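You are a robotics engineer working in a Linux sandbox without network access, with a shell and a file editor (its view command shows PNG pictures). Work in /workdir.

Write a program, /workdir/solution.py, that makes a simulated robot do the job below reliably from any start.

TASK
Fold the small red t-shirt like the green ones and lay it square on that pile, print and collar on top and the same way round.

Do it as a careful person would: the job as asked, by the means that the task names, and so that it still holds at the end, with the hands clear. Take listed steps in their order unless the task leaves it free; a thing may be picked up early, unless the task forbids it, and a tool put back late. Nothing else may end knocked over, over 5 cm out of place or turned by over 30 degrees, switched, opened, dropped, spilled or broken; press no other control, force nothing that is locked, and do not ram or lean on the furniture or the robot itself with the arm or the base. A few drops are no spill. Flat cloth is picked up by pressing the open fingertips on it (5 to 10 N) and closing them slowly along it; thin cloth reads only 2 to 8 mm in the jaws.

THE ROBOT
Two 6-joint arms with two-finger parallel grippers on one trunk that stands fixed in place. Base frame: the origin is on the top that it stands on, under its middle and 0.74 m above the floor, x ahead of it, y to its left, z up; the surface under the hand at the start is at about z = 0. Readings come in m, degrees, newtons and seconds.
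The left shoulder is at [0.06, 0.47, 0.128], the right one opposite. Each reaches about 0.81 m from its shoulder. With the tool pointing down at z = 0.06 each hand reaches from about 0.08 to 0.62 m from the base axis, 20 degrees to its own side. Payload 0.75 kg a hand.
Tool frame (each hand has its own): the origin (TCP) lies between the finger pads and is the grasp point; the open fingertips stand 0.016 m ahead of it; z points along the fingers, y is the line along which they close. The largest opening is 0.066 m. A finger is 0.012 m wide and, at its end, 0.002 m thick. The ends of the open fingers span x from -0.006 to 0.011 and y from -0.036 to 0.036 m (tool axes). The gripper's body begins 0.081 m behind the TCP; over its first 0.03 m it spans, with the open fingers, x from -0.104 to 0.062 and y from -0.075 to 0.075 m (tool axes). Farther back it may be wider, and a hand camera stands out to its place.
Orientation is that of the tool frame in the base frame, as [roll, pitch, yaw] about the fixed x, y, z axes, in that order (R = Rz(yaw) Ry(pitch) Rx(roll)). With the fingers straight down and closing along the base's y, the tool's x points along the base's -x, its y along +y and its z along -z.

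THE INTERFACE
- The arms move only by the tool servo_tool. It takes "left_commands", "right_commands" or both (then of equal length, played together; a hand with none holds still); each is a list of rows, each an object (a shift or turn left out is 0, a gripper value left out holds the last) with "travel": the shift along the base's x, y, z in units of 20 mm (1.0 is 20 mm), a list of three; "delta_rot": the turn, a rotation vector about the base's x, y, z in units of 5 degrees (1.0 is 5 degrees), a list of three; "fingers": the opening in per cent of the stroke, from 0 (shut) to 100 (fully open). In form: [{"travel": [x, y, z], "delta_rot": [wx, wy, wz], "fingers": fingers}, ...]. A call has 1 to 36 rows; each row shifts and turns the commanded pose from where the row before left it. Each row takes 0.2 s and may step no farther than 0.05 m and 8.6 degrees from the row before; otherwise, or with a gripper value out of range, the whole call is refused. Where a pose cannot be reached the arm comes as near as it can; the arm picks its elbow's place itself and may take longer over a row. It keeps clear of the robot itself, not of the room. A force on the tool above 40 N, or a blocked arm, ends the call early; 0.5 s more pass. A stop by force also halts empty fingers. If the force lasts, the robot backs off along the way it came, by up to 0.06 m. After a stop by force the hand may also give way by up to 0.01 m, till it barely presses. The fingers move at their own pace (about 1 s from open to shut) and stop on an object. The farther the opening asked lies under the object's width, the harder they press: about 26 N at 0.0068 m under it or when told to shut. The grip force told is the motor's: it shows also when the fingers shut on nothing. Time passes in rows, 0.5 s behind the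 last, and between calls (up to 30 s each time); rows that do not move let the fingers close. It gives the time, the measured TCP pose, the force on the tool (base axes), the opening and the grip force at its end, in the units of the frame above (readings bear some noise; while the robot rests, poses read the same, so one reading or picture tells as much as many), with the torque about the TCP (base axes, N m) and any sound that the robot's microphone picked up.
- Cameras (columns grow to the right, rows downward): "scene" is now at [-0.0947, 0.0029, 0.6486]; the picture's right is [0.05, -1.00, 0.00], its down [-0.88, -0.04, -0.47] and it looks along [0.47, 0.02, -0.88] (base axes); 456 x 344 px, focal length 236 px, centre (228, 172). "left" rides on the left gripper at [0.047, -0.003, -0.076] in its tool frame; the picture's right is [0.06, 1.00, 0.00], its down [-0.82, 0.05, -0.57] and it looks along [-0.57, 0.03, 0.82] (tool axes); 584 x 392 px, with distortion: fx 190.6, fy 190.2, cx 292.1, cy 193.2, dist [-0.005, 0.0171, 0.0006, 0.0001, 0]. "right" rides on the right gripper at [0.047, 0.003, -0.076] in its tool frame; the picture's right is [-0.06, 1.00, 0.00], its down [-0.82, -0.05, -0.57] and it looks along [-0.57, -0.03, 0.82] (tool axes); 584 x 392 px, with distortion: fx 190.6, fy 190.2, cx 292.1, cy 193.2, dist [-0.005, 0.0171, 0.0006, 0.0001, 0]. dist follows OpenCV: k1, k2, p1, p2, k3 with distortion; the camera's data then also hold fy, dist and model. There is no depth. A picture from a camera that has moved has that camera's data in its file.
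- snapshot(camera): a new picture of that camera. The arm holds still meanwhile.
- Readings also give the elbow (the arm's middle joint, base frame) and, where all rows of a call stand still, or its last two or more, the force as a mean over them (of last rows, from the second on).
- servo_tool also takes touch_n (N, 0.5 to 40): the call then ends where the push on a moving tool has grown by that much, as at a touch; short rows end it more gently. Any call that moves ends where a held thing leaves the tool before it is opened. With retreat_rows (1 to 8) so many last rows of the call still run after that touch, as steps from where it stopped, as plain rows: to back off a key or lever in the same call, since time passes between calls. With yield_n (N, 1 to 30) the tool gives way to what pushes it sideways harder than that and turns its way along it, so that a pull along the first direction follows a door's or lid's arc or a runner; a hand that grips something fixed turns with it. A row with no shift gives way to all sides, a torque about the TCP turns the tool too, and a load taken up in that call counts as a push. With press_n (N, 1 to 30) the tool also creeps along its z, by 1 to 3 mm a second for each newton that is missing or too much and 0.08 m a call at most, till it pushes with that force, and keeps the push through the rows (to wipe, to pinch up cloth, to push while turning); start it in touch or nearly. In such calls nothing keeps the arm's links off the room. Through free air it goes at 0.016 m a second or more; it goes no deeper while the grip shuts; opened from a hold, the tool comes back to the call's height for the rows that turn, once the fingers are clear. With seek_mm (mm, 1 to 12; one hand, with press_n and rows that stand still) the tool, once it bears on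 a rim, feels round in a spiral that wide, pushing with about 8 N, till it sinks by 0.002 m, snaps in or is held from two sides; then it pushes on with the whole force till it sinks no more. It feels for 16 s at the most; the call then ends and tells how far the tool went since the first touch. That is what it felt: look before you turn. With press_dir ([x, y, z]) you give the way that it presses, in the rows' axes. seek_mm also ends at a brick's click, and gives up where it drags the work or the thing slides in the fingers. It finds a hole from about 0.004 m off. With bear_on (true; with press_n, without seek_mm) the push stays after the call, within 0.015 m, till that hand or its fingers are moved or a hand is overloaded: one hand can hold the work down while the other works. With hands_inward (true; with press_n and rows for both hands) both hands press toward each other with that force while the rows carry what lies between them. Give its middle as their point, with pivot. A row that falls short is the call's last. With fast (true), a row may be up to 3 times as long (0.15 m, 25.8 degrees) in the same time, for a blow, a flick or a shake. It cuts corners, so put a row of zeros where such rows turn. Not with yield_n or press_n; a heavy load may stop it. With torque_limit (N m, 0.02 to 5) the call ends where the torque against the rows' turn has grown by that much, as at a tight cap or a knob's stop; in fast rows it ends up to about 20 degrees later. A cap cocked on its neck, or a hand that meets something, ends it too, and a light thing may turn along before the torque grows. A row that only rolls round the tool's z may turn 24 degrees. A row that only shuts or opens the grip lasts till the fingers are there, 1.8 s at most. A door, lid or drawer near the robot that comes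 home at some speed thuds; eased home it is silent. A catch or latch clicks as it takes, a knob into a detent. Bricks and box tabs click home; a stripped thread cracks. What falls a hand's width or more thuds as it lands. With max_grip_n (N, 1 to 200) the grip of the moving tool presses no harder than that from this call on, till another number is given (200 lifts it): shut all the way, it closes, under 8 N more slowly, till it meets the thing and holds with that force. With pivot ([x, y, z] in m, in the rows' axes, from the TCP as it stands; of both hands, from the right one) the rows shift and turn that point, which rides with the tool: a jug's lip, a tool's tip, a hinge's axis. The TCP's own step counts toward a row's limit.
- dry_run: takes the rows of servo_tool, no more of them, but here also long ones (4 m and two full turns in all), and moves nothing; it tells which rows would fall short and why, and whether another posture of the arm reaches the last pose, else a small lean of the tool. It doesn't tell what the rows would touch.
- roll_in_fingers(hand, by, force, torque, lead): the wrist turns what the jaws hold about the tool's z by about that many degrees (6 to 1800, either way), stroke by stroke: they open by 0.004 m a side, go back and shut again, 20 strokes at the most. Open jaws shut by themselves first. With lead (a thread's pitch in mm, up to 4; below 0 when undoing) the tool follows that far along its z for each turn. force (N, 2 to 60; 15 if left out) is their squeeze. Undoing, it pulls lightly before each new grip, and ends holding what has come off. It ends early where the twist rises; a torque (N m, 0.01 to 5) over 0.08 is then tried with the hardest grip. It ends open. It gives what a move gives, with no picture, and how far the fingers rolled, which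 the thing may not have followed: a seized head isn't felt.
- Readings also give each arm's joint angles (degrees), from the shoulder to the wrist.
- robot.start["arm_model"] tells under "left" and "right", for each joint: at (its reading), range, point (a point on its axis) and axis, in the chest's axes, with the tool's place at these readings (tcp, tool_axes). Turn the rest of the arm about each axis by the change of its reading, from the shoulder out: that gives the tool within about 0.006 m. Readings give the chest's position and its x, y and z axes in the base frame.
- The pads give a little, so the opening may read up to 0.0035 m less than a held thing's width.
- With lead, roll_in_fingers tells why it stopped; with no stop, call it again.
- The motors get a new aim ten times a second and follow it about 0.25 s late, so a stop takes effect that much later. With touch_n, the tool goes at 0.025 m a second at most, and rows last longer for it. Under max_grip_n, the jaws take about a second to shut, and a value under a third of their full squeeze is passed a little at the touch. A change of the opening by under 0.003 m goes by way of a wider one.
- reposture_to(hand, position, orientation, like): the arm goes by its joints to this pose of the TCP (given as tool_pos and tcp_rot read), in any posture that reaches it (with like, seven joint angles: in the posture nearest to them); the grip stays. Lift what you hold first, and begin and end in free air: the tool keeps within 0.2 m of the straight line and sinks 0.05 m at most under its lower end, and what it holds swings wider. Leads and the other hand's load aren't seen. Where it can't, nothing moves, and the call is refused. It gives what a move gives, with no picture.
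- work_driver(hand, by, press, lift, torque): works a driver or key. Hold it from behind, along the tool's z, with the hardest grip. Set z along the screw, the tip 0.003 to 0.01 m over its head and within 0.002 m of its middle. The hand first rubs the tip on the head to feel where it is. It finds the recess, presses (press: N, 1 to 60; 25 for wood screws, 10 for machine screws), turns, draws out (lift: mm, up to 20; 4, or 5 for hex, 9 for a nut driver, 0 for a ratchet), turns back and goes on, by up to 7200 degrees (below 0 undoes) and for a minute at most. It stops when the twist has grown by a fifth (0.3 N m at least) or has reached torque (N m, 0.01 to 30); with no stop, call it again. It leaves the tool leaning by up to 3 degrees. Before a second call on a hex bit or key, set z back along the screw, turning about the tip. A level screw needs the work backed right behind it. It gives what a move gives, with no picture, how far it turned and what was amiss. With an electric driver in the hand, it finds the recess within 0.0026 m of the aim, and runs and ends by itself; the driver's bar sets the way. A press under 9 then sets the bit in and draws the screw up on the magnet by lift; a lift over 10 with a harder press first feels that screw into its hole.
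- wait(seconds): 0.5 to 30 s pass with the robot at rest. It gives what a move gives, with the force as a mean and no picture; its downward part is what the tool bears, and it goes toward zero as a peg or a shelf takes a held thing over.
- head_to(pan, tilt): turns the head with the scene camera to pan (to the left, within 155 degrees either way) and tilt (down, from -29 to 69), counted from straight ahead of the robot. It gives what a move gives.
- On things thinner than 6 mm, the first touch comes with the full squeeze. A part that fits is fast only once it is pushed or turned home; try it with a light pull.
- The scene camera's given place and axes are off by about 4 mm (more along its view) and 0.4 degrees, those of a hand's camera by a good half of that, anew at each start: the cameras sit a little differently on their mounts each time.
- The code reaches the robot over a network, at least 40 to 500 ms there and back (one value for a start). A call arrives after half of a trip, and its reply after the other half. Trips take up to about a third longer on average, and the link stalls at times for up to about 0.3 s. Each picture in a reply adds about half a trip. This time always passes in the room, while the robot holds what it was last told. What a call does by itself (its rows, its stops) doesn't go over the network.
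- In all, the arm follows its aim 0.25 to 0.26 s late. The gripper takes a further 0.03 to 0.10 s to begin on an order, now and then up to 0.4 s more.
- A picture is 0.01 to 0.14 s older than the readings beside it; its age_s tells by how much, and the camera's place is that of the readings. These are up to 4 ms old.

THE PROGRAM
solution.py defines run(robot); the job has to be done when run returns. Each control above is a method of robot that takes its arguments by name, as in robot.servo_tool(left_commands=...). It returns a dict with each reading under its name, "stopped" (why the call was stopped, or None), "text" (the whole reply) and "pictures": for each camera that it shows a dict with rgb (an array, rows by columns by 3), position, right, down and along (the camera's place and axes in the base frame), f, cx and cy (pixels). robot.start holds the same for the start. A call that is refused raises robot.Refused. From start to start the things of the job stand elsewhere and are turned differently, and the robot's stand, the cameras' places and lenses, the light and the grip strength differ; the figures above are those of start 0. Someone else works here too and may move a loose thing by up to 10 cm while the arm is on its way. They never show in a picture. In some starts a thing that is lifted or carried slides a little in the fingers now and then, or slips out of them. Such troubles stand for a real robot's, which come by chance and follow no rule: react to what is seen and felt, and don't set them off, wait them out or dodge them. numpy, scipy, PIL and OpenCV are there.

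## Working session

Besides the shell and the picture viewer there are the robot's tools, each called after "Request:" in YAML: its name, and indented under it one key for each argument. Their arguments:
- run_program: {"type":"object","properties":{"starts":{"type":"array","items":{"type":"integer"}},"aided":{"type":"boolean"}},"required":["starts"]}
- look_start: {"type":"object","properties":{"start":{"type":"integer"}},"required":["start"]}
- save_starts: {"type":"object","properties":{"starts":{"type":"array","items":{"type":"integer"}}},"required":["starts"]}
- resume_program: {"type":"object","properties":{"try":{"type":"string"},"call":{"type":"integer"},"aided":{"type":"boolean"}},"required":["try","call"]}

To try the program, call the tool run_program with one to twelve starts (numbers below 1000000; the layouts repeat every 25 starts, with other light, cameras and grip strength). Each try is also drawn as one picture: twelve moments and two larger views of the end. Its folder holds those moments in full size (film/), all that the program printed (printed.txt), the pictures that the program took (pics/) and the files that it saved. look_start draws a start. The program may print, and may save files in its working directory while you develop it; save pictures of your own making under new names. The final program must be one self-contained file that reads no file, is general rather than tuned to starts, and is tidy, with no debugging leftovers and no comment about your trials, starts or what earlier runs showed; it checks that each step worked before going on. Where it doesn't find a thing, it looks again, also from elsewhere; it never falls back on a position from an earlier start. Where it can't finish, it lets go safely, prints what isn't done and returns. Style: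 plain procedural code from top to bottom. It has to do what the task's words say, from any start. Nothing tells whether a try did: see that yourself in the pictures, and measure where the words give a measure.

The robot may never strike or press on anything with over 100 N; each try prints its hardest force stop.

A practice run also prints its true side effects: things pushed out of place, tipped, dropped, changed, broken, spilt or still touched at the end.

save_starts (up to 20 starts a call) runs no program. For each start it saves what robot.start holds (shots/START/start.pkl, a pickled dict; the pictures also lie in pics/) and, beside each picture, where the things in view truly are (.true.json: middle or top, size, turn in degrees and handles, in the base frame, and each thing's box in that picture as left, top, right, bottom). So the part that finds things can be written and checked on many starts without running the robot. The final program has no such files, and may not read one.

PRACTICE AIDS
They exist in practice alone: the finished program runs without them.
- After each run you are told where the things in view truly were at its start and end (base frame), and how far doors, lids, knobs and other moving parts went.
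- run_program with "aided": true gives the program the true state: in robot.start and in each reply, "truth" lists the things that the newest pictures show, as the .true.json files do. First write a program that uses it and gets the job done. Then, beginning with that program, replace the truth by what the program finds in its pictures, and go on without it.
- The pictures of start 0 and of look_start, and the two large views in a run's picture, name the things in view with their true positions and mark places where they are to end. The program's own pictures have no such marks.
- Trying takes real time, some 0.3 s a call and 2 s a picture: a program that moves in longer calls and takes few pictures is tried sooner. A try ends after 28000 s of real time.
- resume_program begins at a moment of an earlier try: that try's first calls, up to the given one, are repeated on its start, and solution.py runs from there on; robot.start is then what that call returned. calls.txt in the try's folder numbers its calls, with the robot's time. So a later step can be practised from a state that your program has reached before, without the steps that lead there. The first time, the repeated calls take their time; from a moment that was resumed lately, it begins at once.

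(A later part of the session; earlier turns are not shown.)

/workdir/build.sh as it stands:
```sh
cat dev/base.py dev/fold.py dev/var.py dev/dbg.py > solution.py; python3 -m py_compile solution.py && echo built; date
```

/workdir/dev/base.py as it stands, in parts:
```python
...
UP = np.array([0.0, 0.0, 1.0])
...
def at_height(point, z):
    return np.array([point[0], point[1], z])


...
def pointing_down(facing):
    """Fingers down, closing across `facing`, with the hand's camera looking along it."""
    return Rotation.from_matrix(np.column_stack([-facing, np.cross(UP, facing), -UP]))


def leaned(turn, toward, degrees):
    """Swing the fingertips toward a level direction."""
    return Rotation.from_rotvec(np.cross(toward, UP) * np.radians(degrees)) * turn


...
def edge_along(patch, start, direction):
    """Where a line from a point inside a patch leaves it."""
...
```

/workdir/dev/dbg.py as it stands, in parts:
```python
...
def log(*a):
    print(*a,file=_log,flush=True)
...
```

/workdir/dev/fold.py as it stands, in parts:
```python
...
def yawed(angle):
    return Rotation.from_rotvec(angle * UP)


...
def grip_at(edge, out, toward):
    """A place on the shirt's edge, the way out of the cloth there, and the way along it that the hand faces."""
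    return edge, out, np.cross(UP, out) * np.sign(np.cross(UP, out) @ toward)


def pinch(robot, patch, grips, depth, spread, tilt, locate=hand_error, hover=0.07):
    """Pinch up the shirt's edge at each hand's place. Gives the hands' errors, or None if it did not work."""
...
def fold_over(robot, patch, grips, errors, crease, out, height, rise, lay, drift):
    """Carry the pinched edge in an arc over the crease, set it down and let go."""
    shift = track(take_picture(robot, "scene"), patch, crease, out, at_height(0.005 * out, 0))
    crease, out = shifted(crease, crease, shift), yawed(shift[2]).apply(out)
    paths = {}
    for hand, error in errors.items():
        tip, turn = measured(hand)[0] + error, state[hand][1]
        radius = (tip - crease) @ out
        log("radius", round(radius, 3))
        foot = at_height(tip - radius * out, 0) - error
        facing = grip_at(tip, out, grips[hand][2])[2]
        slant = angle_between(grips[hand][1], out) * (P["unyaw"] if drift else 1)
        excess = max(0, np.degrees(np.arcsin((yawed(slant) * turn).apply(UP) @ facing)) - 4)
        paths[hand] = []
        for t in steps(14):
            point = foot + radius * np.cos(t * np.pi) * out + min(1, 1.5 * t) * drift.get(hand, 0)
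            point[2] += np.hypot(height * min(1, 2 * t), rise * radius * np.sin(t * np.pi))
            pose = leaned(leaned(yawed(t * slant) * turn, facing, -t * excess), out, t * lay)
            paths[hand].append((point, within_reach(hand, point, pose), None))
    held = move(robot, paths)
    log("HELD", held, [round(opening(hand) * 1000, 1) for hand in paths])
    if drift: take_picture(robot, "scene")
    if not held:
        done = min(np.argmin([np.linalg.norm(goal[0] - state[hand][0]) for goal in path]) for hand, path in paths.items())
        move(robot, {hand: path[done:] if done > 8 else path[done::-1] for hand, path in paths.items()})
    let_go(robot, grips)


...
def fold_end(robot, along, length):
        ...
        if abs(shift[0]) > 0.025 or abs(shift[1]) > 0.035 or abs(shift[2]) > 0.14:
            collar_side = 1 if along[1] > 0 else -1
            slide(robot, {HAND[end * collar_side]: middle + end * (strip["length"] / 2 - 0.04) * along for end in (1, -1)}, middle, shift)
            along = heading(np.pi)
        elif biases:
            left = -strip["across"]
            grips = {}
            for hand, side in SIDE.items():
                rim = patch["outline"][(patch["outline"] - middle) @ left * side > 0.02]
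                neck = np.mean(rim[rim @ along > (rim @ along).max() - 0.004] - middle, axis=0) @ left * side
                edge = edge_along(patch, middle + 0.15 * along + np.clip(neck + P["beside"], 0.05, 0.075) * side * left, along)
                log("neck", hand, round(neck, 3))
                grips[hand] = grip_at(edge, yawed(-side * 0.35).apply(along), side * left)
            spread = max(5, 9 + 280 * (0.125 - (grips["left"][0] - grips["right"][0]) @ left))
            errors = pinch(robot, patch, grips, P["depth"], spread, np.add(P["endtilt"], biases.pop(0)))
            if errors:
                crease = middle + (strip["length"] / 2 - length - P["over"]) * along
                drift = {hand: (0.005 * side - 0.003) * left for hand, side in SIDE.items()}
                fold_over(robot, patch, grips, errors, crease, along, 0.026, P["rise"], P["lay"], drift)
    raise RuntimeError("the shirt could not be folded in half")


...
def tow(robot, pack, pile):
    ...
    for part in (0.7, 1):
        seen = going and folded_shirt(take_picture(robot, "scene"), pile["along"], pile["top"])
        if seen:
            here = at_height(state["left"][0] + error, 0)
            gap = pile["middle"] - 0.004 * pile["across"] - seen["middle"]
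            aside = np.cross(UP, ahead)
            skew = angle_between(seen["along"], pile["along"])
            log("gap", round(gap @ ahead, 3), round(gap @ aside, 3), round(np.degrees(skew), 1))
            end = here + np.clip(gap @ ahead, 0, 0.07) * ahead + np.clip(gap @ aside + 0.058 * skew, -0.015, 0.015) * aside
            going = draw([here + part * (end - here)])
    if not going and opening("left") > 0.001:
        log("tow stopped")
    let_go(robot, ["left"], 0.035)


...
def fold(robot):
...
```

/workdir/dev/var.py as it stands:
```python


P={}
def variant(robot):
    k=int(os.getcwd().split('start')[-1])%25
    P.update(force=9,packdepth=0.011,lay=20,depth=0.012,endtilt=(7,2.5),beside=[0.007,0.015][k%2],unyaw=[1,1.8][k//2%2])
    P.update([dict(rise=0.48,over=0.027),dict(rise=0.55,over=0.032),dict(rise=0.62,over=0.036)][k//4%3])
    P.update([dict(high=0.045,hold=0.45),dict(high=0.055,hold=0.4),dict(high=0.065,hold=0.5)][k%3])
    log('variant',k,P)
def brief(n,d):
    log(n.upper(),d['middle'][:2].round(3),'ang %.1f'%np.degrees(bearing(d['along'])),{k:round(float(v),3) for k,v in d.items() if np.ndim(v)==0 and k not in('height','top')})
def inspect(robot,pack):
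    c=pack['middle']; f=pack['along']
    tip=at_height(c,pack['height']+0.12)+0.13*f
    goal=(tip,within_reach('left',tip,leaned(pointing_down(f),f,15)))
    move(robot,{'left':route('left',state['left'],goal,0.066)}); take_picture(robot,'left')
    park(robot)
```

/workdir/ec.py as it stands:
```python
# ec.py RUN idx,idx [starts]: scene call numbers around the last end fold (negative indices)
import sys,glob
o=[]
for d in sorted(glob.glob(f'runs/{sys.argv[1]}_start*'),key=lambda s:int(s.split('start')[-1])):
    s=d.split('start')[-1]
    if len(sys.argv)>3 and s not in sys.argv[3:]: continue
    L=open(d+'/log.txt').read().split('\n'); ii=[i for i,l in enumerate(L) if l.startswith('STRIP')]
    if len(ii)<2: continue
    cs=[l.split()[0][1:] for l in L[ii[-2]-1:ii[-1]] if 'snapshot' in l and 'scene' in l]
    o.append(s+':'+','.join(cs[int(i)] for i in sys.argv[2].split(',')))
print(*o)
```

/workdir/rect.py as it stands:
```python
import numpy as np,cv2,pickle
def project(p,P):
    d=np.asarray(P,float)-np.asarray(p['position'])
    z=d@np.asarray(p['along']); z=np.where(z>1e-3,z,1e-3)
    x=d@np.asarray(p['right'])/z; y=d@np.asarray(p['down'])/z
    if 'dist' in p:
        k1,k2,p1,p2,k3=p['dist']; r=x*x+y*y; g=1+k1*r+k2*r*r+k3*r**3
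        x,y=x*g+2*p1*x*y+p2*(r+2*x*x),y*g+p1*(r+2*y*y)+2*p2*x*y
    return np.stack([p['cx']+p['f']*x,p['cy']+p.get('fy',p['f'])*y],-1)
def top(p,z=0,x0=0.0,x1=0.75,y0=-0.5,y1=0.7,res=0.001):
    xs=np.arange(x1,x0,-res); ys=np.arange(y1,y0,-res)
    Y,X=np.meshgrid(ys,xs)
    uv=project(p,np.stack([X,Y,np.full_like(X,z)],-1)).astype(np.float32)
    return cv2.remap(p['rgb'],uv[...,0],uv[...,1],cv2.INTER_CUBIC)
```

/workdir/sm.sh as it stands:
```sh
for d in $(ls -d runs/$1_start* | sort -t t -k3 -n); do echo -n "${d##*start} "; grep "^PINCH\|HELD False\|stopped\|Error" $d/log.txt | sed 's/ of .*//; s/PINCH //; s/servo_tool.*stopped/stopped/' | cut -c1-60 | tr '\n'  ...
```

```bash
cd /workdir && grep -h 'pile now' runs/015_*/log.txt runs/018_*/log.txt | cut -c10- | tr -s ' ' | tr '\n' ' '; cp dev/fold.py dev/fold_v7.py; python3 - <<'E'
s=open('dev/fold.py').read()
def rep(a,b):
    global s
    assert s.count(a)==1,(a,s.count(a))
    s=s.replace(a,b)
a=s.index("                rim = patch[\"outline\"]"); b=s.index("            errors = pinch(robot, patch, grips, P[\"depth\"]")
s=s[:a]+'''                reach = (patch["outline"] - middle) @ (0.5 * along + 0.87 * side * left)
                corner = patch["outline"][reach > reach.max() - 0.003].mean(axis=0)
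                out = yawed(-side * P["yaw"]).apply(along)
                grips[hand] = grip_at(edge_along(patch, corner - P["inward"] * side * left - 0.05 * out, out), out, side * left)
            spread = max(0, 280 * (0.14 - (grips["left"][0] - grips["right"][0]) @ left))
'''+s[b:]
rep('''        excess = max(0, np.degrees(np.arcsin((yawed(slant) * turn).apply(UP) @ facing)) - 4)
''','''        excess = max(0, np.degrees(np.arcsin((yawed(slant) * turn).apply(UP) @ facing)) - 4) + (10 if drift else 0)
''')
rep("(0.005 * side - 0.003) * left",'(P["apart"] * side - 0.003) * left')
rep("np.clip(gap @ aside + 0.058 * skew, -0.015, 0.015)","np.clip(0.6 * gap @ aside + 0.1 * skew, -0.012, 0.012)")
open('dev/fold.py','w').write(s)
v=open('dev/var.py').read()
a=v.index("    P.update(force"); b=v.index("    log('variant'")
v=v[:a]+'''    P.update(force=9,packdepth=0.011,lay=20,unyaw=1.6,rise=0.56,over=0.032,high=0.05,hold=0.42,apart=[0.003,0.008][k%2])
    P.update([dict(yaw=0.8,inward=0,endtilt=(12,5),depth=0.009,unyaw=1.4,over=0.028),dict(yaw=0.35,inward=0.014,endtilt=(8,3),depth=0.012),dict(yaw=0.55,inward=0.007,endtilt=(9.5,3.5),depth=0.011)][k%3])
'''+v[b:]
v=v.replace("tip=at_height(c,pack['height']+0.12)+0.13*f","tip=at_height(c,0.30)+0.02*f").replace("leaned(pointing_down(f),f,15)","leaned(pointing_down(f),f,-6)")
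open('dev/var.py','w').write(v)
E
sh build.sh; python3 mock.py 2>&1 | tail -5; grep -vE '^#' /tmp/m_start1/log.txt | cut -c1-120 | tail -12 | head -7
```

```text
[ 0. -0.001 0. ] [ 0.001 -0. 0. ] [ 0. -0. 0.] [-0.001 -0.001 0. ] [-0.001 -0. 0. ] [-0. 0. 0.] [-0. -0. 0.] [0. 0. 0.] [ 0. -0. 0.] [ 0.001 -0. 0. ] [ 0. -0. 0.] [0. 0. 0.] [0.005 0.002 0. ] [ 0. -0. 0.] [ 0.001 -0.001 0. ] [ 0. -0. 0.] [-0.001 0. 0. ] [0. 0. 0.] [ 0.001 -0. 0. ] [-0.001 -0. 0. ] [-0. 0. 0.] [ 0.001 -0. 0. ] [-0. -0. 0.] [-0. 0. 0.] built
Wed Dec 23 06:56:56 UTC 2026
[5, 6, 14, 32, 40, 58, 59, 68, 95, 96, 97, 105, 106, 133]
STRIP [0.363 0.017] ang -179.4 {'length': 0.442, 'width': 0.169}
PINCH [2.0, 2.0] of [41, 44]
track [-0.005 -0.     0.   ] [ 0.001  0.    -0.002] 98 1.0
radius 0.219
radius 0.216
HELD True [2.0, 2.0]
STRIP [0.485 0.021] ang 177.8 {'length': 0.215, 'width': 0.173}
```

Request:
run_program:
  starts: [100,101,102,103,104,105,106,107,108,109,110,111]
  aided: true

```text
start 100: the program ran to its end; ended at 189 s after 120 calls; force stops 0; side effects: none; picture: runs/019_start100/film.png
truly, at the start (base frame, m): small red t-shirt middle [0.392, -0.041, 0.002], its own corners (two of the hem, then the upper outer ends) [[0.232, -0.277, 0.002], [0.117, 0.035, 0.002], [0.412, 0.236, 0.003], [0.587, -0.238, 0.003]], the middle of its top edge [0.582, 0.029, 0.002], 100% lying open; folded green t-shirt middle [0.414, 0.424, 0.031], turned -108.0 degrees; folded green t-shirt middle [0.423, 0.425, 0.01], turned -110.0 degrees; blue work shorts middle [0.325, -0.528, 0.027], its own corners (two of the hem, then the upper outer ends) [[0.363, -0.485, 0.002], [0.236, -0.49, 0.001], [0.296, -0.487, 0.013], [0.325, -0.439, 0.001]], the middle of its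 top edge [0.184, -0.504, 0.034], 24% lying open
truly, at the end (base frame, m): small red t-shirt middle [0.39, 0.421, 0.052], its own corners (two of the hem, then the upper outer ends) [[0.514, 0.419, 0.057], [0.471, 0.334, 0.057], [0.413, 0.435, 0.052], [0.371, 0.403, 0.046]], the middle of its top edge [0.484, 0.414, 0.047], 30% lying open; folded green t-shirt middle [0.413, 0.424, 0.031], turned -108.0 degrees; blue work shorts middle [0.325, -0.528, 0.027], its own corners (two of the hem, then the upper outer ends) [[0.363, -0.485, 0.002], [0.236, -0.49, 0.001], [0.296, -0.487, 0.013], [0.325, -0.439, 0.001]], the middle of its top edge [0.184, -0.504, 0.034], 24% lying open; brown sample box right back ear middle [0.351, 0.679, 0.002], turned to 0.0 degrees (shut 90.0, open 0.0); brown sample box right lid wing middle [0.448, 0.69, 0.002], turned to 0.0 degrees (shut 90.0, open 0.0); brown sample box right side middle [0.253, 0.679, 0.002], turned to 0.0 degrees (shut 90.0, open 0.0)
truly, parts that move: brown sample box right back ear turns from 90 (shut) to 0 (open) degrees: 0 at the start, 0 to 0 on the way, 0 at the end; brown sample box right lid wing turns from 90 (shut) to 0 (open) degrees: 0 at the start, 0 to 0 on the way, 0 at the end; brown sample box right side turns from 90 (shut) to 0 (open) degrees: 0 at the start, 0 to 0 on the way, 0 at the end; brown sample box lid turns from 90 (shut) to 0 (open) degrees: 0 at the start, 0 to 0 on the way, 0 at the end; brown sample box back wall turns from 90 (shut) to 0 (open) degrees: -0 at the start, -0 to -0 on the way, -0 at the end; brown sample box lid flap turns from 90 (shut) to 0 (open) degrees: 0 at the start, 0 to 0 on the way, 0 at the end; brown sample box front wall turns from 90 (shut)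 to 0 (open) degrees: -0 at the start, -0 to -0 on the way, -0 at the end; brown sample box right front ear turns from 90 (shut) to 0 (open) degrees: -0 at the start, -0 to -0 on the way, -0 at the end

start 101: the program ran to its end; ended at 188 s after 124 calls; force stops 0; side effects: none; picture: runs/019_start101/film.png
truly, at the start (base frame, m): small red t-shirt middle [0.382, -0.046, 0.002], its own corners (two of the hem, then the upper outer ends) [[0.13, -0.18, 0.002], [0.175, 0.15, 0.002], [0.53, 0.189, 0.003], [0.462, -0.311, 0.003]], the middle of its top edge [0.583, -0.073, 0.002], 100% lying open; folded green t-shirt middle [0.315, 0.426, 0.031], turned -99.0 degrees; folded green t-shirt middle [0.324, 0.423, 0.01], turned -102.0 degrees
truly, at the end (base frame, m): small red t-shirt middle [0.309, 0.43, 0.053], its own corners (two of the hem, then the upper outer ends) [[0.412, 0.46, 0.052], [0.385, 0.385, 0.05], [0.333, 0.451, 0.046], [0.331, 0.397, 0.053]], the middle of its top edge [0.424, 0.417, 0.043], 30% lying open; folded green t-shirt middle [0.315, 0.426, 0.031], turned -99.0 degrees; folded green t-shirt middle [0.324, 0.423, 0.01], turned -102.0 degrees; blue work shorts middle [0.325, -0.528, 0.027], its own corners (two of the hem, then the upper outer ends) [[0.363, -0.485, 0.002], [0.236, -0.49, 0.001], [0.295, -0.488, 0.013], [0.325, -0.439, 0.001]], the middle of its top edge [0.184, -0.504, 0.034], 24% lying open; brown sample box right back ear middle [0.352, 0.679, 0.002], turned to 0.0 degrees (shut 90.0, open 0.0); brown sample box right lid wing middle [0.449, 0.689, 0.002], turned to 0.0 degrees (shut 90.0, open 0.0); brown sample box right side middle [0.253, 0.679, 0.002], turned to 0.0 degrees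 (shut 90.0, open 0.0)
truly, parts that move: brown sample box right back ear turns from 90 (shut) to 0 (open) degrees: 0 at the start, 0 to 0 on the way, 0 at the end; brown sample box right lid wing turns from 90 (shut) to 0 (open) degrees: 0 at the start, 0 to 0 on the way, 0 at the end; brown sample box right side turns from 90 (shut) to 0 (open) degrees: 0 at the start, 0 to 0 on the way, 0 at the end; brown sample box right front ear turns from 90 (shut) to 0 (open) degrees: -0 at the start, -0 to -0 on the way, -0 at the end; brown sample box back wall turns from 90 (shut) to 0 (open) degrees: -0 at the start, -0 to -0 on the way, -0 at the end; brown sample box lid turns from 90 (shut) to 0 (open) degrees: 0 at the start, 0 to 0 on the way, 0 at the end; brown sample box front wall turns from 90 (shut) to 0 (open) degrees: -0 at the start, -0 to -0 on the way, -0 at the end; brown sample box inner wall turns from 90 (shut) to 0 (open) degrees: -0 at the start, -0 to -0 on the way, -0 at the end

start 102: the program ran to its end; ended at 192 s after 122 calls; force stops 0; side effects: none; picture: runs/019_start102/film.png
truly, at the start (base frame, m): small red t-shirt middle [0.38, -0.025, 0.002], its own corners (two of the hem, then the upper outer ends) [[0.152, -0.197, 0.002], [0.145, 0.136, 0.002], [0.489, 0.23, 0.003], [0.501, -0.274, 0.003]], the middle of its top edge [0.583, -0.02, 0.002], 100% lying open; folded green t-shirt middle [0.302, 0.406, 0.031], turned -87.0 degrees; folded green t-shirt middle [0.314, 0.412, 0.01], turned -89.0 degrees; blue work shorts middle [0.325, -0.528, 0.027], its own corners (two of the hem, then the upper outer ends) [[0.363, -0.485, 0.002], [0.236, -0.49, 0.001], [0.296, -0.487, 0.013], [0.325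, -0.439, 0.001]], the middle of its top edge [0.184, -0.504, 0.034], 24% lying open
truly, at the end (base frame, m): small red t-shirt middle [0.292, 0.405, 0.053], its own corners (two of the hem, then the upper outer ends) [[0.391, 0.454, 0.053], [0.38, 0.387, 0.051], [0.283, 0.395, 0.047], [0.321, 0.373, 0.064]], the middle of its top edge [0.402, 0.411, 0.047], 28% lying open; folded green t-shirt middle [0.302, 0.406, 0.031], turned -87.0 degrees; folded green t-shirt middle [0.314, 0.412, 0.01], turned -89.0 degrees; blue work shorts middle [0.325, -0.528, 0.027], its own corners (two of the hem, then the upper outer ends) [[0.363, -0.485, 0.002], [0.236, -0.49, 0.001], [0.296, -0.487, 0.013], [0.325, -0.439, 0.001]], the middle of its top edge [0.184, -0.504, 0.034], 24% lying open; brown sample box right back ear middle [0.351, 0.679, 0.002], turned to 0.0 degrees (shut 90.0, open 0.0); brown sample box right lid wing middle [0.448, 0.69, 0.002], turned to 0.0 degrees (shut 90.0, open 0.0); brown sample box right side middle [0.253, 0.679, 0.002], turned to 0.0 degrees (shut 90.0, open 0.0)
truly, parts that move: brown sample box right back ear turns from 90 (shut) to 0 (open) degrees: 0 at the start, 0 to 0 on the way, 0 at the end; brown sample box right lid wing turns from 90 (shut) to 0 (open) degrees: 0 at the start, 0 to 0 on the way, 0 at the end; brown sample box right side turns from 90 (shut) to 0 (open) degrees: 0 at the start, 0 to 0 on the way, 0 at the end; brown sample box right front ear turns from 90 (shut) to 0 (open) degrees: -0 at the start, -0 to -0 on the way, -0 at the end; brown sample box back wall turns from 90 (shut) to 0 (open) degrees: -0 at the start, -0 to -0 on the way, -0 at the end; brown sample box lid turns from 90 (shut) to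 0 (open) degrees: 0 at the start, 0 to 0 on the way, 0 at the end; brown sample box front wall turns from 90 (shut) to 0 (open) degrees: -0 at the start, -0 to -0 on the way, -0 at the end; brown sample box wall top turns from 90 (shut) to 0 (open) degrees: -0 at the start, -0 to -0 on the way, -0 at the end

start 103: the program ran to its end; ended at 238 s after 130 calls; force stops 0; side effects: none; picture: runs/019_start103/film.png
truly, at the start (base frame, m): small red t-shirt middle [0.416, 0.153, 0.002], its own corners (two of the hem, then the upper outer ends) [[0.175, 0.001, 0.002], [0.195, 0.333, 0.002], [0.546, 0.397, 0.003], [0.515, -0.106, 0.003]], the middle of its top edge [0.619, 0.14, 0.002], 100% lying open; blue work shorts middle [0.325, -0.328, 0.027], its own corners (two of the hem, then the upper outer ends) [[0.363, -0.285, 0.002], [0.236, -0.29, 0.001], [0.295, -0.288, 0.013], [0.325, -0.239, 0.001]], the middle of its top edge [0.184, -0.304, 0.034], 24% lying open; folded green t-shirt middle [0.29, 0.603, 0.031], turned -78.0 degrees; folded green t-shirt middle [0.3, 0.616, 0.01], turned -80.0 degrees
truly, at the end (base frame, m): small red t-shirt middle [0.269, 0.592, 0.052], its own corners (two of the hem, then the upper outer ends) [[0.368, 0.625, 0.052], [0.371, 0.563, 0.054], [0.292, 0.631, 0.054], [0.289, 0.557, 0.047]], the middle of its top edge [0.373, 0.62, 0.053], 28% lying open; blue work shorts middle [0.325, -0.328, 0.027], its own corners (two of the hem, then the upper outer ends) [[0.363, -0.285, 0.002], [0.236, -0.29, 0.001], [0.295, -0.287, 0.013], [0.325, -0.239, 0.001]], the middle of its top edge [0.184, -0.304, 0.034], 24% lying open; folded green t-shirt middle [0.289, 0.603, 0.031], turned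 -78.0 degrees; folded green t-shirt middle [0.3, 0.616, 0.01], turned -80.0 degrees
truly, parts that move: brown sample box right lid wing turns from 90 (shut) to 0 (open) degrees: 0 at the start, 0 to 0 on the way, 0 at the end; brown sample box right back ear turns from 90 (shut) to 0 (open) degrees: 0 at the start, 0 to 0 on the way, 0 at the end; brown sample box right side turns from 90 (shut) to 0 (open) degrees: 0 at the start, 0 to 0 on the way, 0 at the end; brown sample box right front ear turns from 90 (shut) to 0 (open) degrees: -0 at the start, -0 to -0 on the way, -0 at the end; brown sample box back wall turns from 90 (shut) to 0 (open) degrees: -0 at the start, -0 to -0 on the way, -0 at the end; brown sample box lid turns from 90 (shut) to 0 (open) degrees: 0 at the start, 0 to 0 on the way, 0 at the end; brown sample box inner wall turns from 90 (shut) to 0 (open) degrees: -0 at the start, -0 to -0 on the way, -0 at the end

start 104: the program ran to its end; ended at 187 s after 124 calls; force stops 0; side effects: none; picture: runs/019_start104/film.png
truly, at the start (base frame, m): small red t-shirt middle [0.422, 0.155, 0.002], its own corners (two of the hem, then the upper outer ends) [[0.214, -0.041, 0.002], [0.171, 0.29, 0.002], [0.503, 0.42, 0.003], [0.568, -0.08, 0.003]], the middle of its top edge [0.623, 0.181, 0.002], 100% lying open; blue work shorts middle [0.325, -0.328, 0.027], its own corners (two of the hem, then the upper outer ends) [[0.363, -0.285, 0.002], [0.236, -0.29, 0.001], [0.295, -0.288, 0.013], [0.325, -0.239, 0.001]], the middle of its top edge [0.184, -0.304, 0.034], 24% lying open; folded green t-shirt middle [0.261, 0.639, 0.031], turned -102.0 degrees; folded green t-shirt middle [0.27, 0.637, 0.01],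 turned -104.0 degrees
truly, at the end (base frame, m): small red t-shirt middle [0.245, 0.633, 0.052], its own corners (two of the hem, then the upper outer ends) [[0.347, 0.637, 0.052], [0.316, 0.549, 0.051], [0.282, 0.647, 0.051], [0.244, 0.586, 0.047]], the middle of its top edge [0.352, 0.613, 0.044], 29% lying open; blue work shorts middle [0.325, -0.328, 0.027], its own corners (two of the hem, then the upper outer ends) [[0.363, -0.285, 0.002], [0.236, -0.29, 0.001], [0.295, -0.288, 0.013], [0.325, -0.239, 0.001]], the middle of its top edge [0.184, -0.304, 0.034], 24% lying open; folded green t-shirt middle [0.261, 0.639, 0.031], turned -102.0 degrees
truly, parts that move: brown sample box right back ear turns from 90 (shut) to 0 (open) degrees: 0 at the start, 0 to 0 on the way, 0 at the end; brown sample box right lid wing turns from 90 (shut) to 0 (open) degrees: 0 at the start, 0 to 0 on the way, 0 at the end; brown sample box right side turns from 90 (shut) to 0 (open) degrees: 0 at the start, 0 to 0 on the way, 0 at the end; brown sample box right front ear turns from 90 (shut) to 0 (open) degrees: -0 at the start, -0 to -0 on the way, -0 at the end; brown sample box back wall turns from 90 (shut) to 0 (open) degrees: -0 at the start, -0 to -0 on the way, -0 at the end; brown sample box lid turns from 90 (shut) to 0 (open) degrees: 0 at the start, 0 to 0 on the way, 0 at the end; brown sample box inner wall turns from 90 (shut) to 0 (open) degrees: -0 at the start, -0 to -0 on the way, -0 at the end; brown sample box front wall turns from 90 (shut) to 0 (open) degrees: -0 at the start, -0 to -0 on the way, -0 at the end

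start 105: the program ran to its end; ended at 203 s after 125 calls; force stops 0; side effects: none; picture: runs/019_start105/film.png
truly, at the start (base frame, m): small red t-shirt middle [0.412, 0.048, 0.002], its own corners (two of the hem, then the upper outer ends) [[0.149, -0.063, 0.002], [0.224, 0.262, 0.002], [0.581, 0.268, 0.003], [0.467, -0.224, 0.003]], the middle of its top edge [0.61, 0.002, 0.002], 100% lying open; folded green t-shirt middle [0.296, 0.535, 0.031], turned -79.0 degrees; folded green t-shirt middle [0.306, 0.547, 0.01], turned -82.0 degrees; blue work shorts middle [0.325, -0.428, 0.027], its own corners (two of the hem, then the upper outer ends) [[0.363, -0.385, 0.002], [0.236, -0.39, 0.001], [0.295, -0.388, 0.013], [0.325, -0.339, 0.001]], the middle of its top edge [0.184, -0.404, 0.034], 24% lying open
truly, at the end (base frame, m): small red t-shirt middle [0.283, 0.533, 0.053], its own corners (two of the hem, then the upper outer ends) [[0.368, 0.587, 0.05], [0.397, 0.52, 0.055], [0.299, 0.567, 0.064], [0.28, 0.53, 0.046]], the middle of its top edge [0.385, 0.552, 0.049], 28% lying open; blue work shorts middle [0.325, -0.428, 0.027], its own corners (two of the hem, then the upper outer ends) [[0.363, -0.385, 0.002], [0.236, -0.39, 0.001], [0.295, -0.388, 0.013], [0.325, -0.339, 0.001]], the middle of its top edge [0.184, -0.404, 0.034], 24% lying open; folded green t-shirt middle [0.296, 0.535, 0.031], turned -79.0 degrees; folded green t-shirt middle [0.306, 0.547, 0.01], turned -82.0 degrees
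truly, parts that move: brown sample box right lid wing turns from 90 (shut) to 0 (open) degrees: 0 at the start, 0 to 0 on the way, 0 at the end; brown sample box right back ear turns from 90 (shut) to 0 (open) degrees: 0 at the start, 0 to 0 on the way, 0 at the end; brown sample box right side turns from 90 (shut) to 0 (open) degrees: 0 at the start, 0 to 0 on the way, 0 at the end; brown sample box right front ear turns from 90 (shut) to 0 (open) degrees: -0 at the start, -0 to -0 on the way, -0 at the end; brown sample box back wall turns from 90 (shut) to 0 (open) degrees: -0 at the start, -0 to -0 on the way, -0 at the end; brown sample box lid turns from 90 (shut) to 0 (open) degrees: 0 at the start, 0 to 0 on the way, 0 at the end; brown sample box lid flap turns from 90 (shut) to 0 (open) degrees: 0 at the start, 0 to 0 on the way, 0 at the end; brown sample box front wall turns from 90 (shut) to 0 (open) degrees: -0 at the start, -0 to -0 on the way, -0 at the end

start 106: the program ran to its end; ended at 188 s after 129 calls; force stops 0; side effects: none; picture: runs/019_start106/film.png
truly, at the start (base frame, m): small red t-shirt middle [0.414, -0.04, 0.002], its own corners (two of the hem, then the upper outer ends) [[0.219, -0.248, 0.002], [0.155, 0.079, 0.002], [0.478, 0.23, 0.003], [0.575, -0.265, 0.003]], the middle of its top edge [0.613, -0.001, 0.002], 100% lying open; folded green t-shirt middle [0.316, 0.422, 0.031], turned -94.0 degrees; folded green t-shirt middle [0.326, 0.421, 0.01], turned -97.0 degrees; blue work shorts middle [0.325, -0.528, 0.027], its own corners (two of the hem, then the upper outer ends) [[0.363, -0.485, 0.002], [0.236, -0.49, 0.001], [0.296, -0.487, 0.013], [0.325, -0.439, 0.001]], the middle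 of its top edge [0.184, -0.504, 0.034], 24% lying open
truly, at the end (base frame, m): small red t-shirt middle [0.304, 0.422, 0.053], its own corners (two of the hem, then the upper outer ends) [[0.413, 0.432, 0.057], [0.408, 0.364, 0.057], [0.325, 0.46, 0.057], [0.279, 0.409, 0.046]], the middle of its top edge [0.405, 0.424, 0.055], 29% lying open; folded green t-shirt middle [0.316, 0.422, 0.031], turned -94.0 degrees; folded green t-shirt middle [0.326, 0.421, 0.01], turned -97.0 degrees; blue work shorts middle [0.325, -0.528, 0.027], its own corners (two of the hem, then the upper outer ends) [[0.363, -0.485, 0.002], [0.236, -0.49, 0.001], [0.296, -0.487, 0.013], [0.325, -0.439, 0.001]], the middle of its top edge [0.184, -0.504, 0.034], 24% lying open; brown sample box right back ear middle [0.351, 0.679, 0.002], turned to 0.0 degrees (shut 90.0, open 0.0); brown sample box right lid wing middle [0.448, 0.69, 0.002], turned to 0.0 degrees (shut 90.0, open 0.0); brown sample box right side middle [0.253, 0.679, 0.002], turned to 0.0 degrees (shut 90.0, open 0.0)
truly, parts that move: brown sample box right back ear turns from 90 (shut) to 0 (open) degrees: 0 at the start, 0 to 0 on the way, 0 at the end; brown sample box right lid wing turns from 90 (shut) to 0 (open) degrees: 0 at the start, 0 to 0 on the way, 0 at the end; brown sample box right side turns from 90 (shut) to 0 (open) degrees: 0 at the start, 0 to 0 on the way, 0 at the end; brown sample box right front ear turns from 90 (shut) to 0 (open) degrees: -0 at the start, -0 to -0 on the way, -0 at the end; brown sample box back wall turns from 90 (shut) to 0 (open) degrees: -0 at the start, -0 to -0 on the way, -0 at the end; brown sample box lid turns from 90 (shut) to 0 (open) degrees: 0 at the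 start, 0 to 0 on the way, 0 at the end; brown sample box front wall turns from 90 (shut) to 0 (open) degrees: -0 at the start, -0 to -0 on the way, -0 at the end; brown sample box inner wall turns from 90 (shut) to 0 (open) degrees: -0 at the start, -0 to -0 on the way, -0 at the end

start 107: the program ran to its end; ended at 223 s after 123 calls; force stops 0; side effects: none; picture: runs/019_start107/film.png
truly, at the start (base frame, m): small red t-shirt middle [0.439, 0.158, 0.002], its own corners (two of the hem, then the upper outer ends) [[0.227, -0.033, 0.002], [0.191, 0.298, 0.002], [0.526, 0.421, 0.003], [0.58, -0.081, 0.003]], the middle of its top edge [0.641, 0.18, 0.002], 100% lying open; blue work shorts middle [0.325, -0.328, 0.027], its own corners (two of the hem, then the upper outer ends) [[0.363, -0.285, 0.002], [0.236, -0.29, 0.001], [0.295, -0.288, 0.013], [0.325, -0.239, 0.001]], the middle of its top edge [0.184, -0.304, 0.034], 24% lying open; folded green t-shirt middle [0.294, 0.633, 0.031], turned -87.0 degrees; folded green t-shirt middle [0.306, 0.639, 0.01], turned -89.0 degrees
truly, at the end (base frame, m): small red t-shirt middle [0.288, 0.638, 0.052], its own corners (two of the hem, then the upper outer ends) [[0.384, 0.702, 0.049], [0.394, 0.59, 0.053], [0.319, 0.674, 0.052], [0.28, 0.603, 0.051]], the middle of its top edge [0.393, 0.672, 0.049], 29% lying open; blue work shorts middle [0.325, -0.328, 0.027], its own corners (two of the hem, then the upper outer ends) [[0.363, -0.285, 0.002], [0.236, -0.29, 0.001], [0.295, -0.288, 0.013], [0.325, -0.239, 0.001]], the middle of its top edge [0.184, -0.304, 0.034], 24% lying open; folded green t-shirt middle [0.293, 0.634, 0.031], turned -87.0 degrees; folded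 green t-shirt middle [0.306, 0.639, 0.01], turned -89.0 degrees
truly, parts that move: brown sample box right lid wing turns from 90 (shut) to 0 (open) degrees: 0 at the start, 0 to 0 on the way, 0 at the end; brown sample box right back ear turns from 90 (shut) to 0 (open) degrees: 0 at the start, 0 to 0 on the way, 0 at the end; brown sample box right side turns from 90 (shut) to 0 (open) degrees: 0 at the start, 0 to 0 on the way, 0 at the end; brown sample box right front ear turns from 90 (shut) to 0 (open) degrees: -0 at the start, -0 to -0 on the way, -0 at the end; brown sample box back wall turns from 90 (shut) to 0 (open) degrees: -0 at the start, -0 to -0 on the way, -0 at the end; brown sample box lid turns from 90 (shut) to 0 (open) degrees: 0 at the start, 0 to 0 on the way, 0 at the end; brown sample box lid flap turns from 90 (shut) to 0 (open) degrees: 0 at the start, 0 to 0 on the way, 0 at the end

start 108: the program ran to its end; ended at 224 s after 121 calls; force stops 0; side effects: none; picture: runs/019_start108/film.png
truly, at the start (base frame, m): small red t-shirt middle [0.417, 0.003, 0.002], its own corners (two of the hem, then the upper outer ends) [[0.24, -0.221, 0.002], [0.149, 0.1, 0.002], [0.459, 0.277, 0.003], [0.596, -0.209, 0.003]], the middle of its top edge [0.612, 0.058, 0.002], 100% lying open; folded green t-shirt middle [0.298, 0.4, 0.031], turned -120.0 degrees; folded green t-shirt middle [0.307, 0.403, 0.01], turned -122.0 degrees
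truly, at the end (base frame, m): small red t-shirt middle [0.297, 0.406, 0.052], its own corners (two of the hem, then the upper outer ends) [[0.401, 0.425, 0.05], [0.364, 0.327, 0.052], [0.317, 0.444, 0.046], [0.317, 0.359, 0.055]], the middle of its top edge [0.397, 0.342, 0.043], 30% lying open; folded green t-shirt middle [0.298, 0.4, 0.031], turned -120.0 degrees; blue work shorts middle [0.325, -0.528, 0.027], its own corners (two of the hem, then the upper outer ends) [[0.363, -0.485, 0.002], [0.236, -0.49, 0.001], [0.296, -0.487, 0.013], [0.325, -0.439, 0.001]], the middle of its top edge [0.184, -0.504, 0.034], 24% lying open; folded green t-shirt middle [0.307, 0.403, 0.01], turned -122.0 degrees; brown sample box right back ear middle [0.351, 0.679, 0.002], turned to 0.0 degrees (shut 90.0, open 0.0); brown sample box right lid wing middle [0.448, 0.69, 0.002], turned to 0.0 degrees (shut 90.0, open 0.0); brown sample box right side middle [0.253, 0.679, 0.002], turned to 0.0 degrees (shut 90.0, open 0.0)
truly, parts that move: brown sample box right back ear turns from 90 (shut) to 0 (open) degrees: 0 at the start, 0 to 0 on the way, 0 at the end; brown sample box right lid wing turns from 90 (shut) to 0 (open) degrees: 0 at the start, 0 to 0 on the way, 0 at the end; brown sample box right side turns from 90 (shut) to 0 (open) degrees: 0 at the start, 0 to 0 on the way, 0 at the end; brown sample box right front ear turns from 90 (shut) to 0 (open) degrees: -0 at the start, -0 to -0 on the way, -0 at the end; brown sample box back wall turns from 90 (shut) to 0 (open) degrees: -0 at the start, -0 to -0 on the way, -0 at the end; brown sample box lid turns from 90 (shut) to 0 (open) degrees: 0 at the start, 0 to 0 on the way, 0 at the end; brown sample box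 front wall turns from 90 (shut) to 0 (open) degrees: -0 at the start, -0 to -0 on the way, -0 at the end; brown sample box inner wall turns from 90 (shut) to 0 (open) degrees: -0 at the start, -0 to -0 on the way, -0 at the end

start 109: the program ran to its end; ended at 189 s after 125 calls; force stops 0; side effects: none; picture: runs/019_start109/film.png
truly, at the start (base frame, m): small red t-shirt middle [0.341, -0.077, 0.002], its own corners (two of the hem, then the upper outer ends) [[0.103, -0.235, 0.002], [0.116, 0.098, 0.002], [0.464, 0.17, 0.002], [0.446, -0.334, 0.003]], the middle of its top edge [0.544, -0.085, 0.002], 100% lying open; folded green t-shirt middle [0.304, 0.317, 0.031], turned -92.0 degrees; folded green t-shirt middle [0.314, 0.319, 0.01], turned -94.0 degrees
truly, at the end (base frame, m): small red t-shirt middle [0.289, 0.313, 0.054], its own corners (two of the hem, then the upper outer ends) [[0.391, 0.345, 0.05], [0.388, 0.281, 0.056], [0.308, 0.345, 0.046], [0.318, 0.281, 0.057]], the middle of its top edge [0.397, 0.299, 0.049], 27% lying open; folded green t-shirt middle [0.304, 0.318, 0.031], turned -92.0 degrees; folded green t-shirt middle [0.314, 0.319, 0.01], turned -94.0 degrees; blue work shorts middle [0.325, -0.578, 0.027], its own corners (two of the hem, then the upper outer ends) [[0.363, -0.535, 0.002], [0.236, -0.54, 0.001], [0.295, -0.538, 0.013], [0.325, -0.489, 0.001]], the middle of its top edge [0.184, -0.554, 0.034], 24% lying open; brown sample box right back ear middle [0.352, 0.629, 0.002], turned to 0.0 degrees (shut 90.0, open 0.0); brown sample box right lid wing middle [0.449, 0.639, 0.002], turned to 0.0 degrees (shut 90.0, open 0.0); brown sample box right side middle [0.253,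 0.629, 0.002], turned to 0.0 degrees (shut 90.0, open 0.0); brown sample box right front ear middle [0.153, 0.629, 0.002], turned to -0.0 degrees (shut 90.0, open 0.0)
truly, parts that move: brown sample box right back ear turns from 90 (shut) to 0 (open) degrees: 0 at the start, 0 to 0 on the way, 0 at the end; brown sample box right lid wing turns from 90 (shut) to 0 (open) degrees: 0 at the start, 0 to 0 on the way, 0 at the end; brown sample box right side turns from 90 (shut) to 0 (open) degrees: 0 at the start, 0 to 0 on the way, 0 at the end; brown sample box right front ear turns from 90 (shut) to 0 (open) degrees: -0 at the start, -0 to -0 on the way, -0 at the end; brown sample box back wall turns from 90 (shut) to 0 (open) degrees: -0 at the start, -0 to -0 on the way, -0 at the end; brown sample box front wall turns from 90 (shut) to 0 (open) degrees: -0 at the start, -0 to -0 on the way, -0 at the end; brown sample box wall top turns from 90 (shut) to 0 (open) degrees: -0 at the start, -0 to -0 on the way, -0 at the end; brown sample box lid turns from 90 (shut) to 0 (open) degrees: 0 at the start, 0 to 0 on the way, 0 at the end

start 110: the program ran to its end; ended at 221 s after 127 calls; force stops 0; side effects: none; picture: runs/019_start110/film.png
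truly, at the start (base frame, m): small red t-shirt middle [0.341, -0.033, 0.002], its own corners (two of the hem, then the upper outer ends) [[0.148, -0.243, 0.002], [0.08, 0.083, 0.002], [0.402, 0.238, 0.003], [0.505, -0.256, 0.003]], the middle of its top edge [0.539, 0.009, 0.002], 100% lying open; folded green t-shirt middle [0.371, 0.443, 0.031], turned -82.0 degrees; folded green t-shirt middle [0.382, 0.453, 0.01], turned -85.0 degrees
truly, at the end (base frame, m): small red t-shirt middle [0.351, 0.432, 0.054], its own corners (two of the hem, then the upper outer ends) [[0.446, 0.476, 0.048], [0.462, 0.409, 0.057], [0.322, 0.473, 0.051], [0.367, 0.403, 0.058]], the middle of its top edge [0.46, 0.439, 0.049], 27% lying open; folded green t-shirt middle [0.371, 0.443, 0.031], turned -82.0 degrees; folded green t-shirt middle [0.382, 0.453, 0.01], turned -85.0 degrees; blue work shorts middle [0.325, -0.528, 0.027], its own corners (two of the hem, then the upper outer ends) [[0.363, -0.485, 0.002], [0.236, -0.49, 0.001], [0.296, -0.487, 0.013], [0.325, -0.439, 0.001]], the middle of its top edge [0.184, -0.504, 0.034], 24% lying open; brown sample box right back ear middle [0.351, 0.679, 0.002], turned to 0.0 degrees (shut 90.0, open 0.0); brown sample box right lid wing middle [0.448, 0.69, 0.002], turned to 0.0 degrees (shut 90.0, open 0.0); brown sample box right side middle [0.253, 0.679, 0.002], turned to 0.0 degrees (shut 90.0, open 0.0)
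truly, parts that move: brown sample box right back ear turns from 90 (shut) to 0 (open) degrees: 0 at the start, 0 to 0 on the way, 0 at the end; brown sample box right lid wing turns from 90 (shut) to 0 (open) degrees: 0 at the start, 0 to 0 on the way, 0 at the end; brown sample box right side turns from 90 (shut) to 0 (open) degrees: 0 at the start, 0 to 0 on the way, 0 at the end; brown sample box lid flap turns from 90 (shut) to 0 (open) degrees: 0 at the start, 0 to 0 on the way, 0 at the end; brown sample box lid turns from 90 (shut) to 0 (open) degrees: 0 at the start, 0 to 0 on the way, 0 at the end; brown sample box back wall turns from 90 (shut) to 0 (open) degrees: -0 at the start, -0 to -0 on the way, -0 at the end; brown sample box right front ear turns from 90 (shut) to 0 (open) degrees: -0 at the start, -0 to -0 on the way, -0 at the end; brown sample box front wall turns from 90 (shut) to 0 (open) degrees: -0 at the start, -0 to -0 on the way, -0 at the end

start 111: the program ran to its end; ended at 229 s after 123 calls; force stops 0; side effects: none; picture: runs/019_start111/film.png
truly, at the start (base frame, m): small red t-shirt middle [0.437, -0.019, 0.002], its own corners (two of the hem, then the upper outer ends) [[0.181, -0.145, 0.002], [0.236, 0.183, 0.002], [0.592, 0.211, 0.003], [0.509, -0.287, 0.003]], the middle of its top edge [0.637, -0.052, 0.002], 100% lying open; folded green t-shirt middle [0.376, 0.416, 0.031], turned -118.0 degrees; folded green t-shirt middle [0.385, 0.42, 0.01], turned -121.0 degrees; blue work shorts middle [0.325, -0.528, 0.027], its own corners (two of the hem, then the upper outer ends) [[0.363, -0.485, 0.002], [0.236, -0.49, 0.001], [0.295, -0.488, 0.013], [0.325, -0.439, 0.001]], the middle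 of its top edge [0.184, -0.504, 0.034], 24% lying open
truly, at the end (base frame, m): small red t-shirt middle [0.375, 0.416, 0.053], its own corners (two of the hem, then the upper outer ends) [[0.478, 0.41, 0.054], [0.449, 0.343, 0.051], [0.365, 0.403, 0.046], [0.391, 0.376, 0.063]], the middle of its top edge [0.471, 0.367, 0.049], 29% lying open; folded green t-shirt middle [0.376, 0.417, 0.031], turned -118.0 degrees; folded green t-shirt middle [0.385, 0.42, 0.01], turned -121.0 degrees; blue work shorts middle [0.325, -0.528, 0.027], its own corners (two of the hem, then the upper outer ends) [[0.363, -0.485, 0.002], [0.236, -0.49, 0.001], [0.295, -0.488, 0.013], [0.325, -0.439, 0.001]], the middle of its top edge [0.184, -0.504, 0.034], 24% lying open; brown sample box right back ear middle [0.352, 0.679, 0.002], turned to 0.0 degrees (shut 90.0, open 0.0); brown sample box right lid wing middle [0.449, 0.689, 0.002], turned to 0.0 degrees (shut 90.0, open 0.0); brown sample box right side middle [0.253, 0.679, 0.002], turned to 0.0 degrees (shut 90.0, open 0.0)
truly, parts that move: brown sample box right back ear turns from 90 (shut) to 0 (open) degrees: 0 at the start, 0 to 0 on the way, 0 at the end; brown sample box right lid wing turns from 90 (shut) to 0 (open) degrees: 0 at the start, 0 to 0 on the way, 0 at the end; brown sample box right side turns from 90 (shut) to 0 (open) degrees: 0 at the start, 0 to 0 on the way, 0 at the end; brown sample box right front ear turns from 90 (shut) to 0 (open) degrees: -0 at the start, -0 to -0 on the way, -0 at the end; brown sample box back wall turns from 90 (shut) to 0 (open) degrees: -0 at the start, -0 to -0 on the way, -0 at the end; brown sample box lid turns from 90 (shut) to 0 (open) degrees: 0 at the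 start, 0 to 0 on the way, 0 at the end; brown sample box lid flap turns from 90 (shut) to 0 (open) degrees: 0 at the start, 0 to 0 on the way, 0 at the end; brown sample box front wall turns from 90 (shut) to 0 (open) degrees: -0 at the start, -0 to -0 on the way, -0 at the end
```

```bash
cd /workdir && python3 ev.py 019 && sh sm.sh 019 && python3 iv.py 6 019 && cp pics/m.png pics/m2.png; python3 rv.py 6 019 box=0.35,0.65,-0.15,0.15,0.02 $(python3 ec.py 019 -2,-1)
```

```text
s100 #74  ang  -6.7 L 202 W 189/199 skew -14 neck 188, 18 hem 198,-18 top 46 z 13
s100 #115 ang -18.8 L 208 W 177/194 skew -19 neck 181, 30 hem 201,-33 top 87 z 52 | dang -0.8 near  -4  13 left -21 -15 right  -9 -20 neck -44, 12
s101 #76  ang   2.3 L 208 W 187/178 skew   5 neck 214,  3 hem 183, 12 top 43 z 12
s101 #119 ang  -6.0 L 205 W 182/189 skew  15 neck 212, -2 hem 186,  3 top 77 z 53 | dang  3.0 near  14   9 left  -4  10 right   3  10 neck  -5,  8
s102 #75  ang   3.3 L 193 W 185/178 skew  -8 neck 204, -5 hem 184, 14 top 39 z 13
s102 #117 ang   0.9 L 193 W 182/186 skew -13 neck 203,  4 hem 187, 10 top 79 z 53 | dang -2.1 near   8  15 left   0  -5 right   7  -2 neck -14, -0
s103 #83  ang   4.0 L 194 W 177/194 skew   5 neck 203,  5 hem 193,-15 top 34 z 12
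s103 #125 ang   9.9 L 197 W 170/203 skew   1 neck 206, 14 hem 199,-25 top 75 z 52 | dang -2.1 near  -3 -10 left -16  -7 right   2 -21 neck -29, -1
s104 #75  ang  -1.9 L 192 W 196/179 skew   8 neck 204, -3 hem 183,-15 top 37 z 13
s104 #119 ang -16.2 L 191 W 194/195 skew  -4 neck 201, 15 hem 187,-25 top 80 z 52 | dang -4.2 near  13   3 left  -5 -18 right  -9 -23 neck -20, -7
s105 #75  ang  -9.0 L 198 W 174/173 skew  -9 neck 196, -7 hem 188,  2 top 53 z 14
s105 #120 ang  15.4 L 203 W 166/189 skew   2 neck 198, -8 hem 196,  2 top 82 z 53 | dang  4.4 near   2  12 left -20   7 right   3   8 neck -24, -0
s106 #81  ang  -1.6 L 200 W 184/189 skew -13 neck 192,  9 hem 195,-24 top 40 z 13
s106 #124 ang  -3.8 L 204 W 176/188 skew -15 neck 190, 15 hem 197,-26 top 77 z 53 | dang  0.2 near   6  21 left -14  -7 right  -1  -6 neck -26,  8
s107 #75  ang  -0.7 L 196 W 195/200 skew   7 neck 206,  0 hem 187,-14 top 41 z 12
s107 #118 ang   8.8 L 192 W 194/203 skew  -1 neck 200, 22 hem 192,-25 top 74 z 52 | dang  5.8 near   9  30 left  -7  17 right -11   4 neck -13, 33
s108 #73  ang  -0.1 L 205 W 191/174 skew -13 neck 215,-13 hem 179, 27 top 35 z 12
s108 #116 ang -25.4 L 200 W 190/181 skew  -5 neck 210,-13 hem 183, 24 top 75 z 52 | dang  4.6 near   8  29 left  -5   7 right  -5  15 neck   0, -1
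s109 #78  ang   0.7 L 192 W 183/190 skew  -2 neck 203, -8 hem 189, 19 top 49 z 13
s109 #120 ang  -3.3 L 197 W 178/189 skew  -1 neck 205, -6 hem 197, 14 top 79 z 54 | dang -1.3 near   4   2 left -10  -9 right   1 -10 neck -21,-16
s110 #78  ang   0.0 L 190 W 183/185 skew  -1 neck 200, -8 hem 190,  8 top 39 z 14
s110 #122 ang   6.3 L 197 W 181/186 skew  -5 neck 201, -2 hem 196,  4 top 77 z 54 | dang -1.7 near   1   1 left -12 -15 right  -4 -12 neck -27,-16
s111 #76  ang   6.0 L 186 W 196/198 skew   2 neck 199, -6 hem 185, 11 top 46 z 13
s111 #118 ang -23.9 L 193 W 192/197 skew  -2 neck 200, -3 hem 190,  6 top 74 z 53 | dang  4.1 near  14  29 left -10   7 right -12  -1 neck  -7,  0
100 [6.1, 2.9] [1.9, 3.5] [1.6, 2.2] [7.0] 
101 [4.2, 3.2] [4.6, 2.4] #63 stopped in row 7 (right hand): the held thing left the t [1.8, 2.1] [7.3] 
102 [2.2, 1.9] [2.4, 2.2] [2.2, 5.3] [7.7] 
103 [2.3, 2.3] [2.7, 2.7] [2.7, 3.0] [6.8] 
104 [2.4, 3.0] [4.1, 3.2] [2.4, 4.9] [7.8] 
105 [4.8, 2.6] [2.9, 2.9] [3.5, 2.2] #97 stopped in row 6 (left hand): the held thing left the to [7.0] 
106 [5.0, 3.2] [5.0, 4.0] #68 stopped in row 7 (right hand): the held thing left the t [2.0, 2.5] [7.5] 
107 [2.3, 2.3] [2.0, 3.1] [4.1, 3.2] [7.0] 
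108 [4.4, 2.0] [2.7, 2.4] [4.8, 2.4] [6.8] 
109 [5.6, 2.0] [2.5, 3.4] #65 stopped in row 6 (left hand): the held thing left the to [2.5, 2.2] [6.4] 
110 [2.5, 2.2] [2.5, 2.0] [5.5, 3.0] [6.7] 
111 [2.2, 3.2] [2.2, 2.2] [4.2, 4.2] [7.4] 
```

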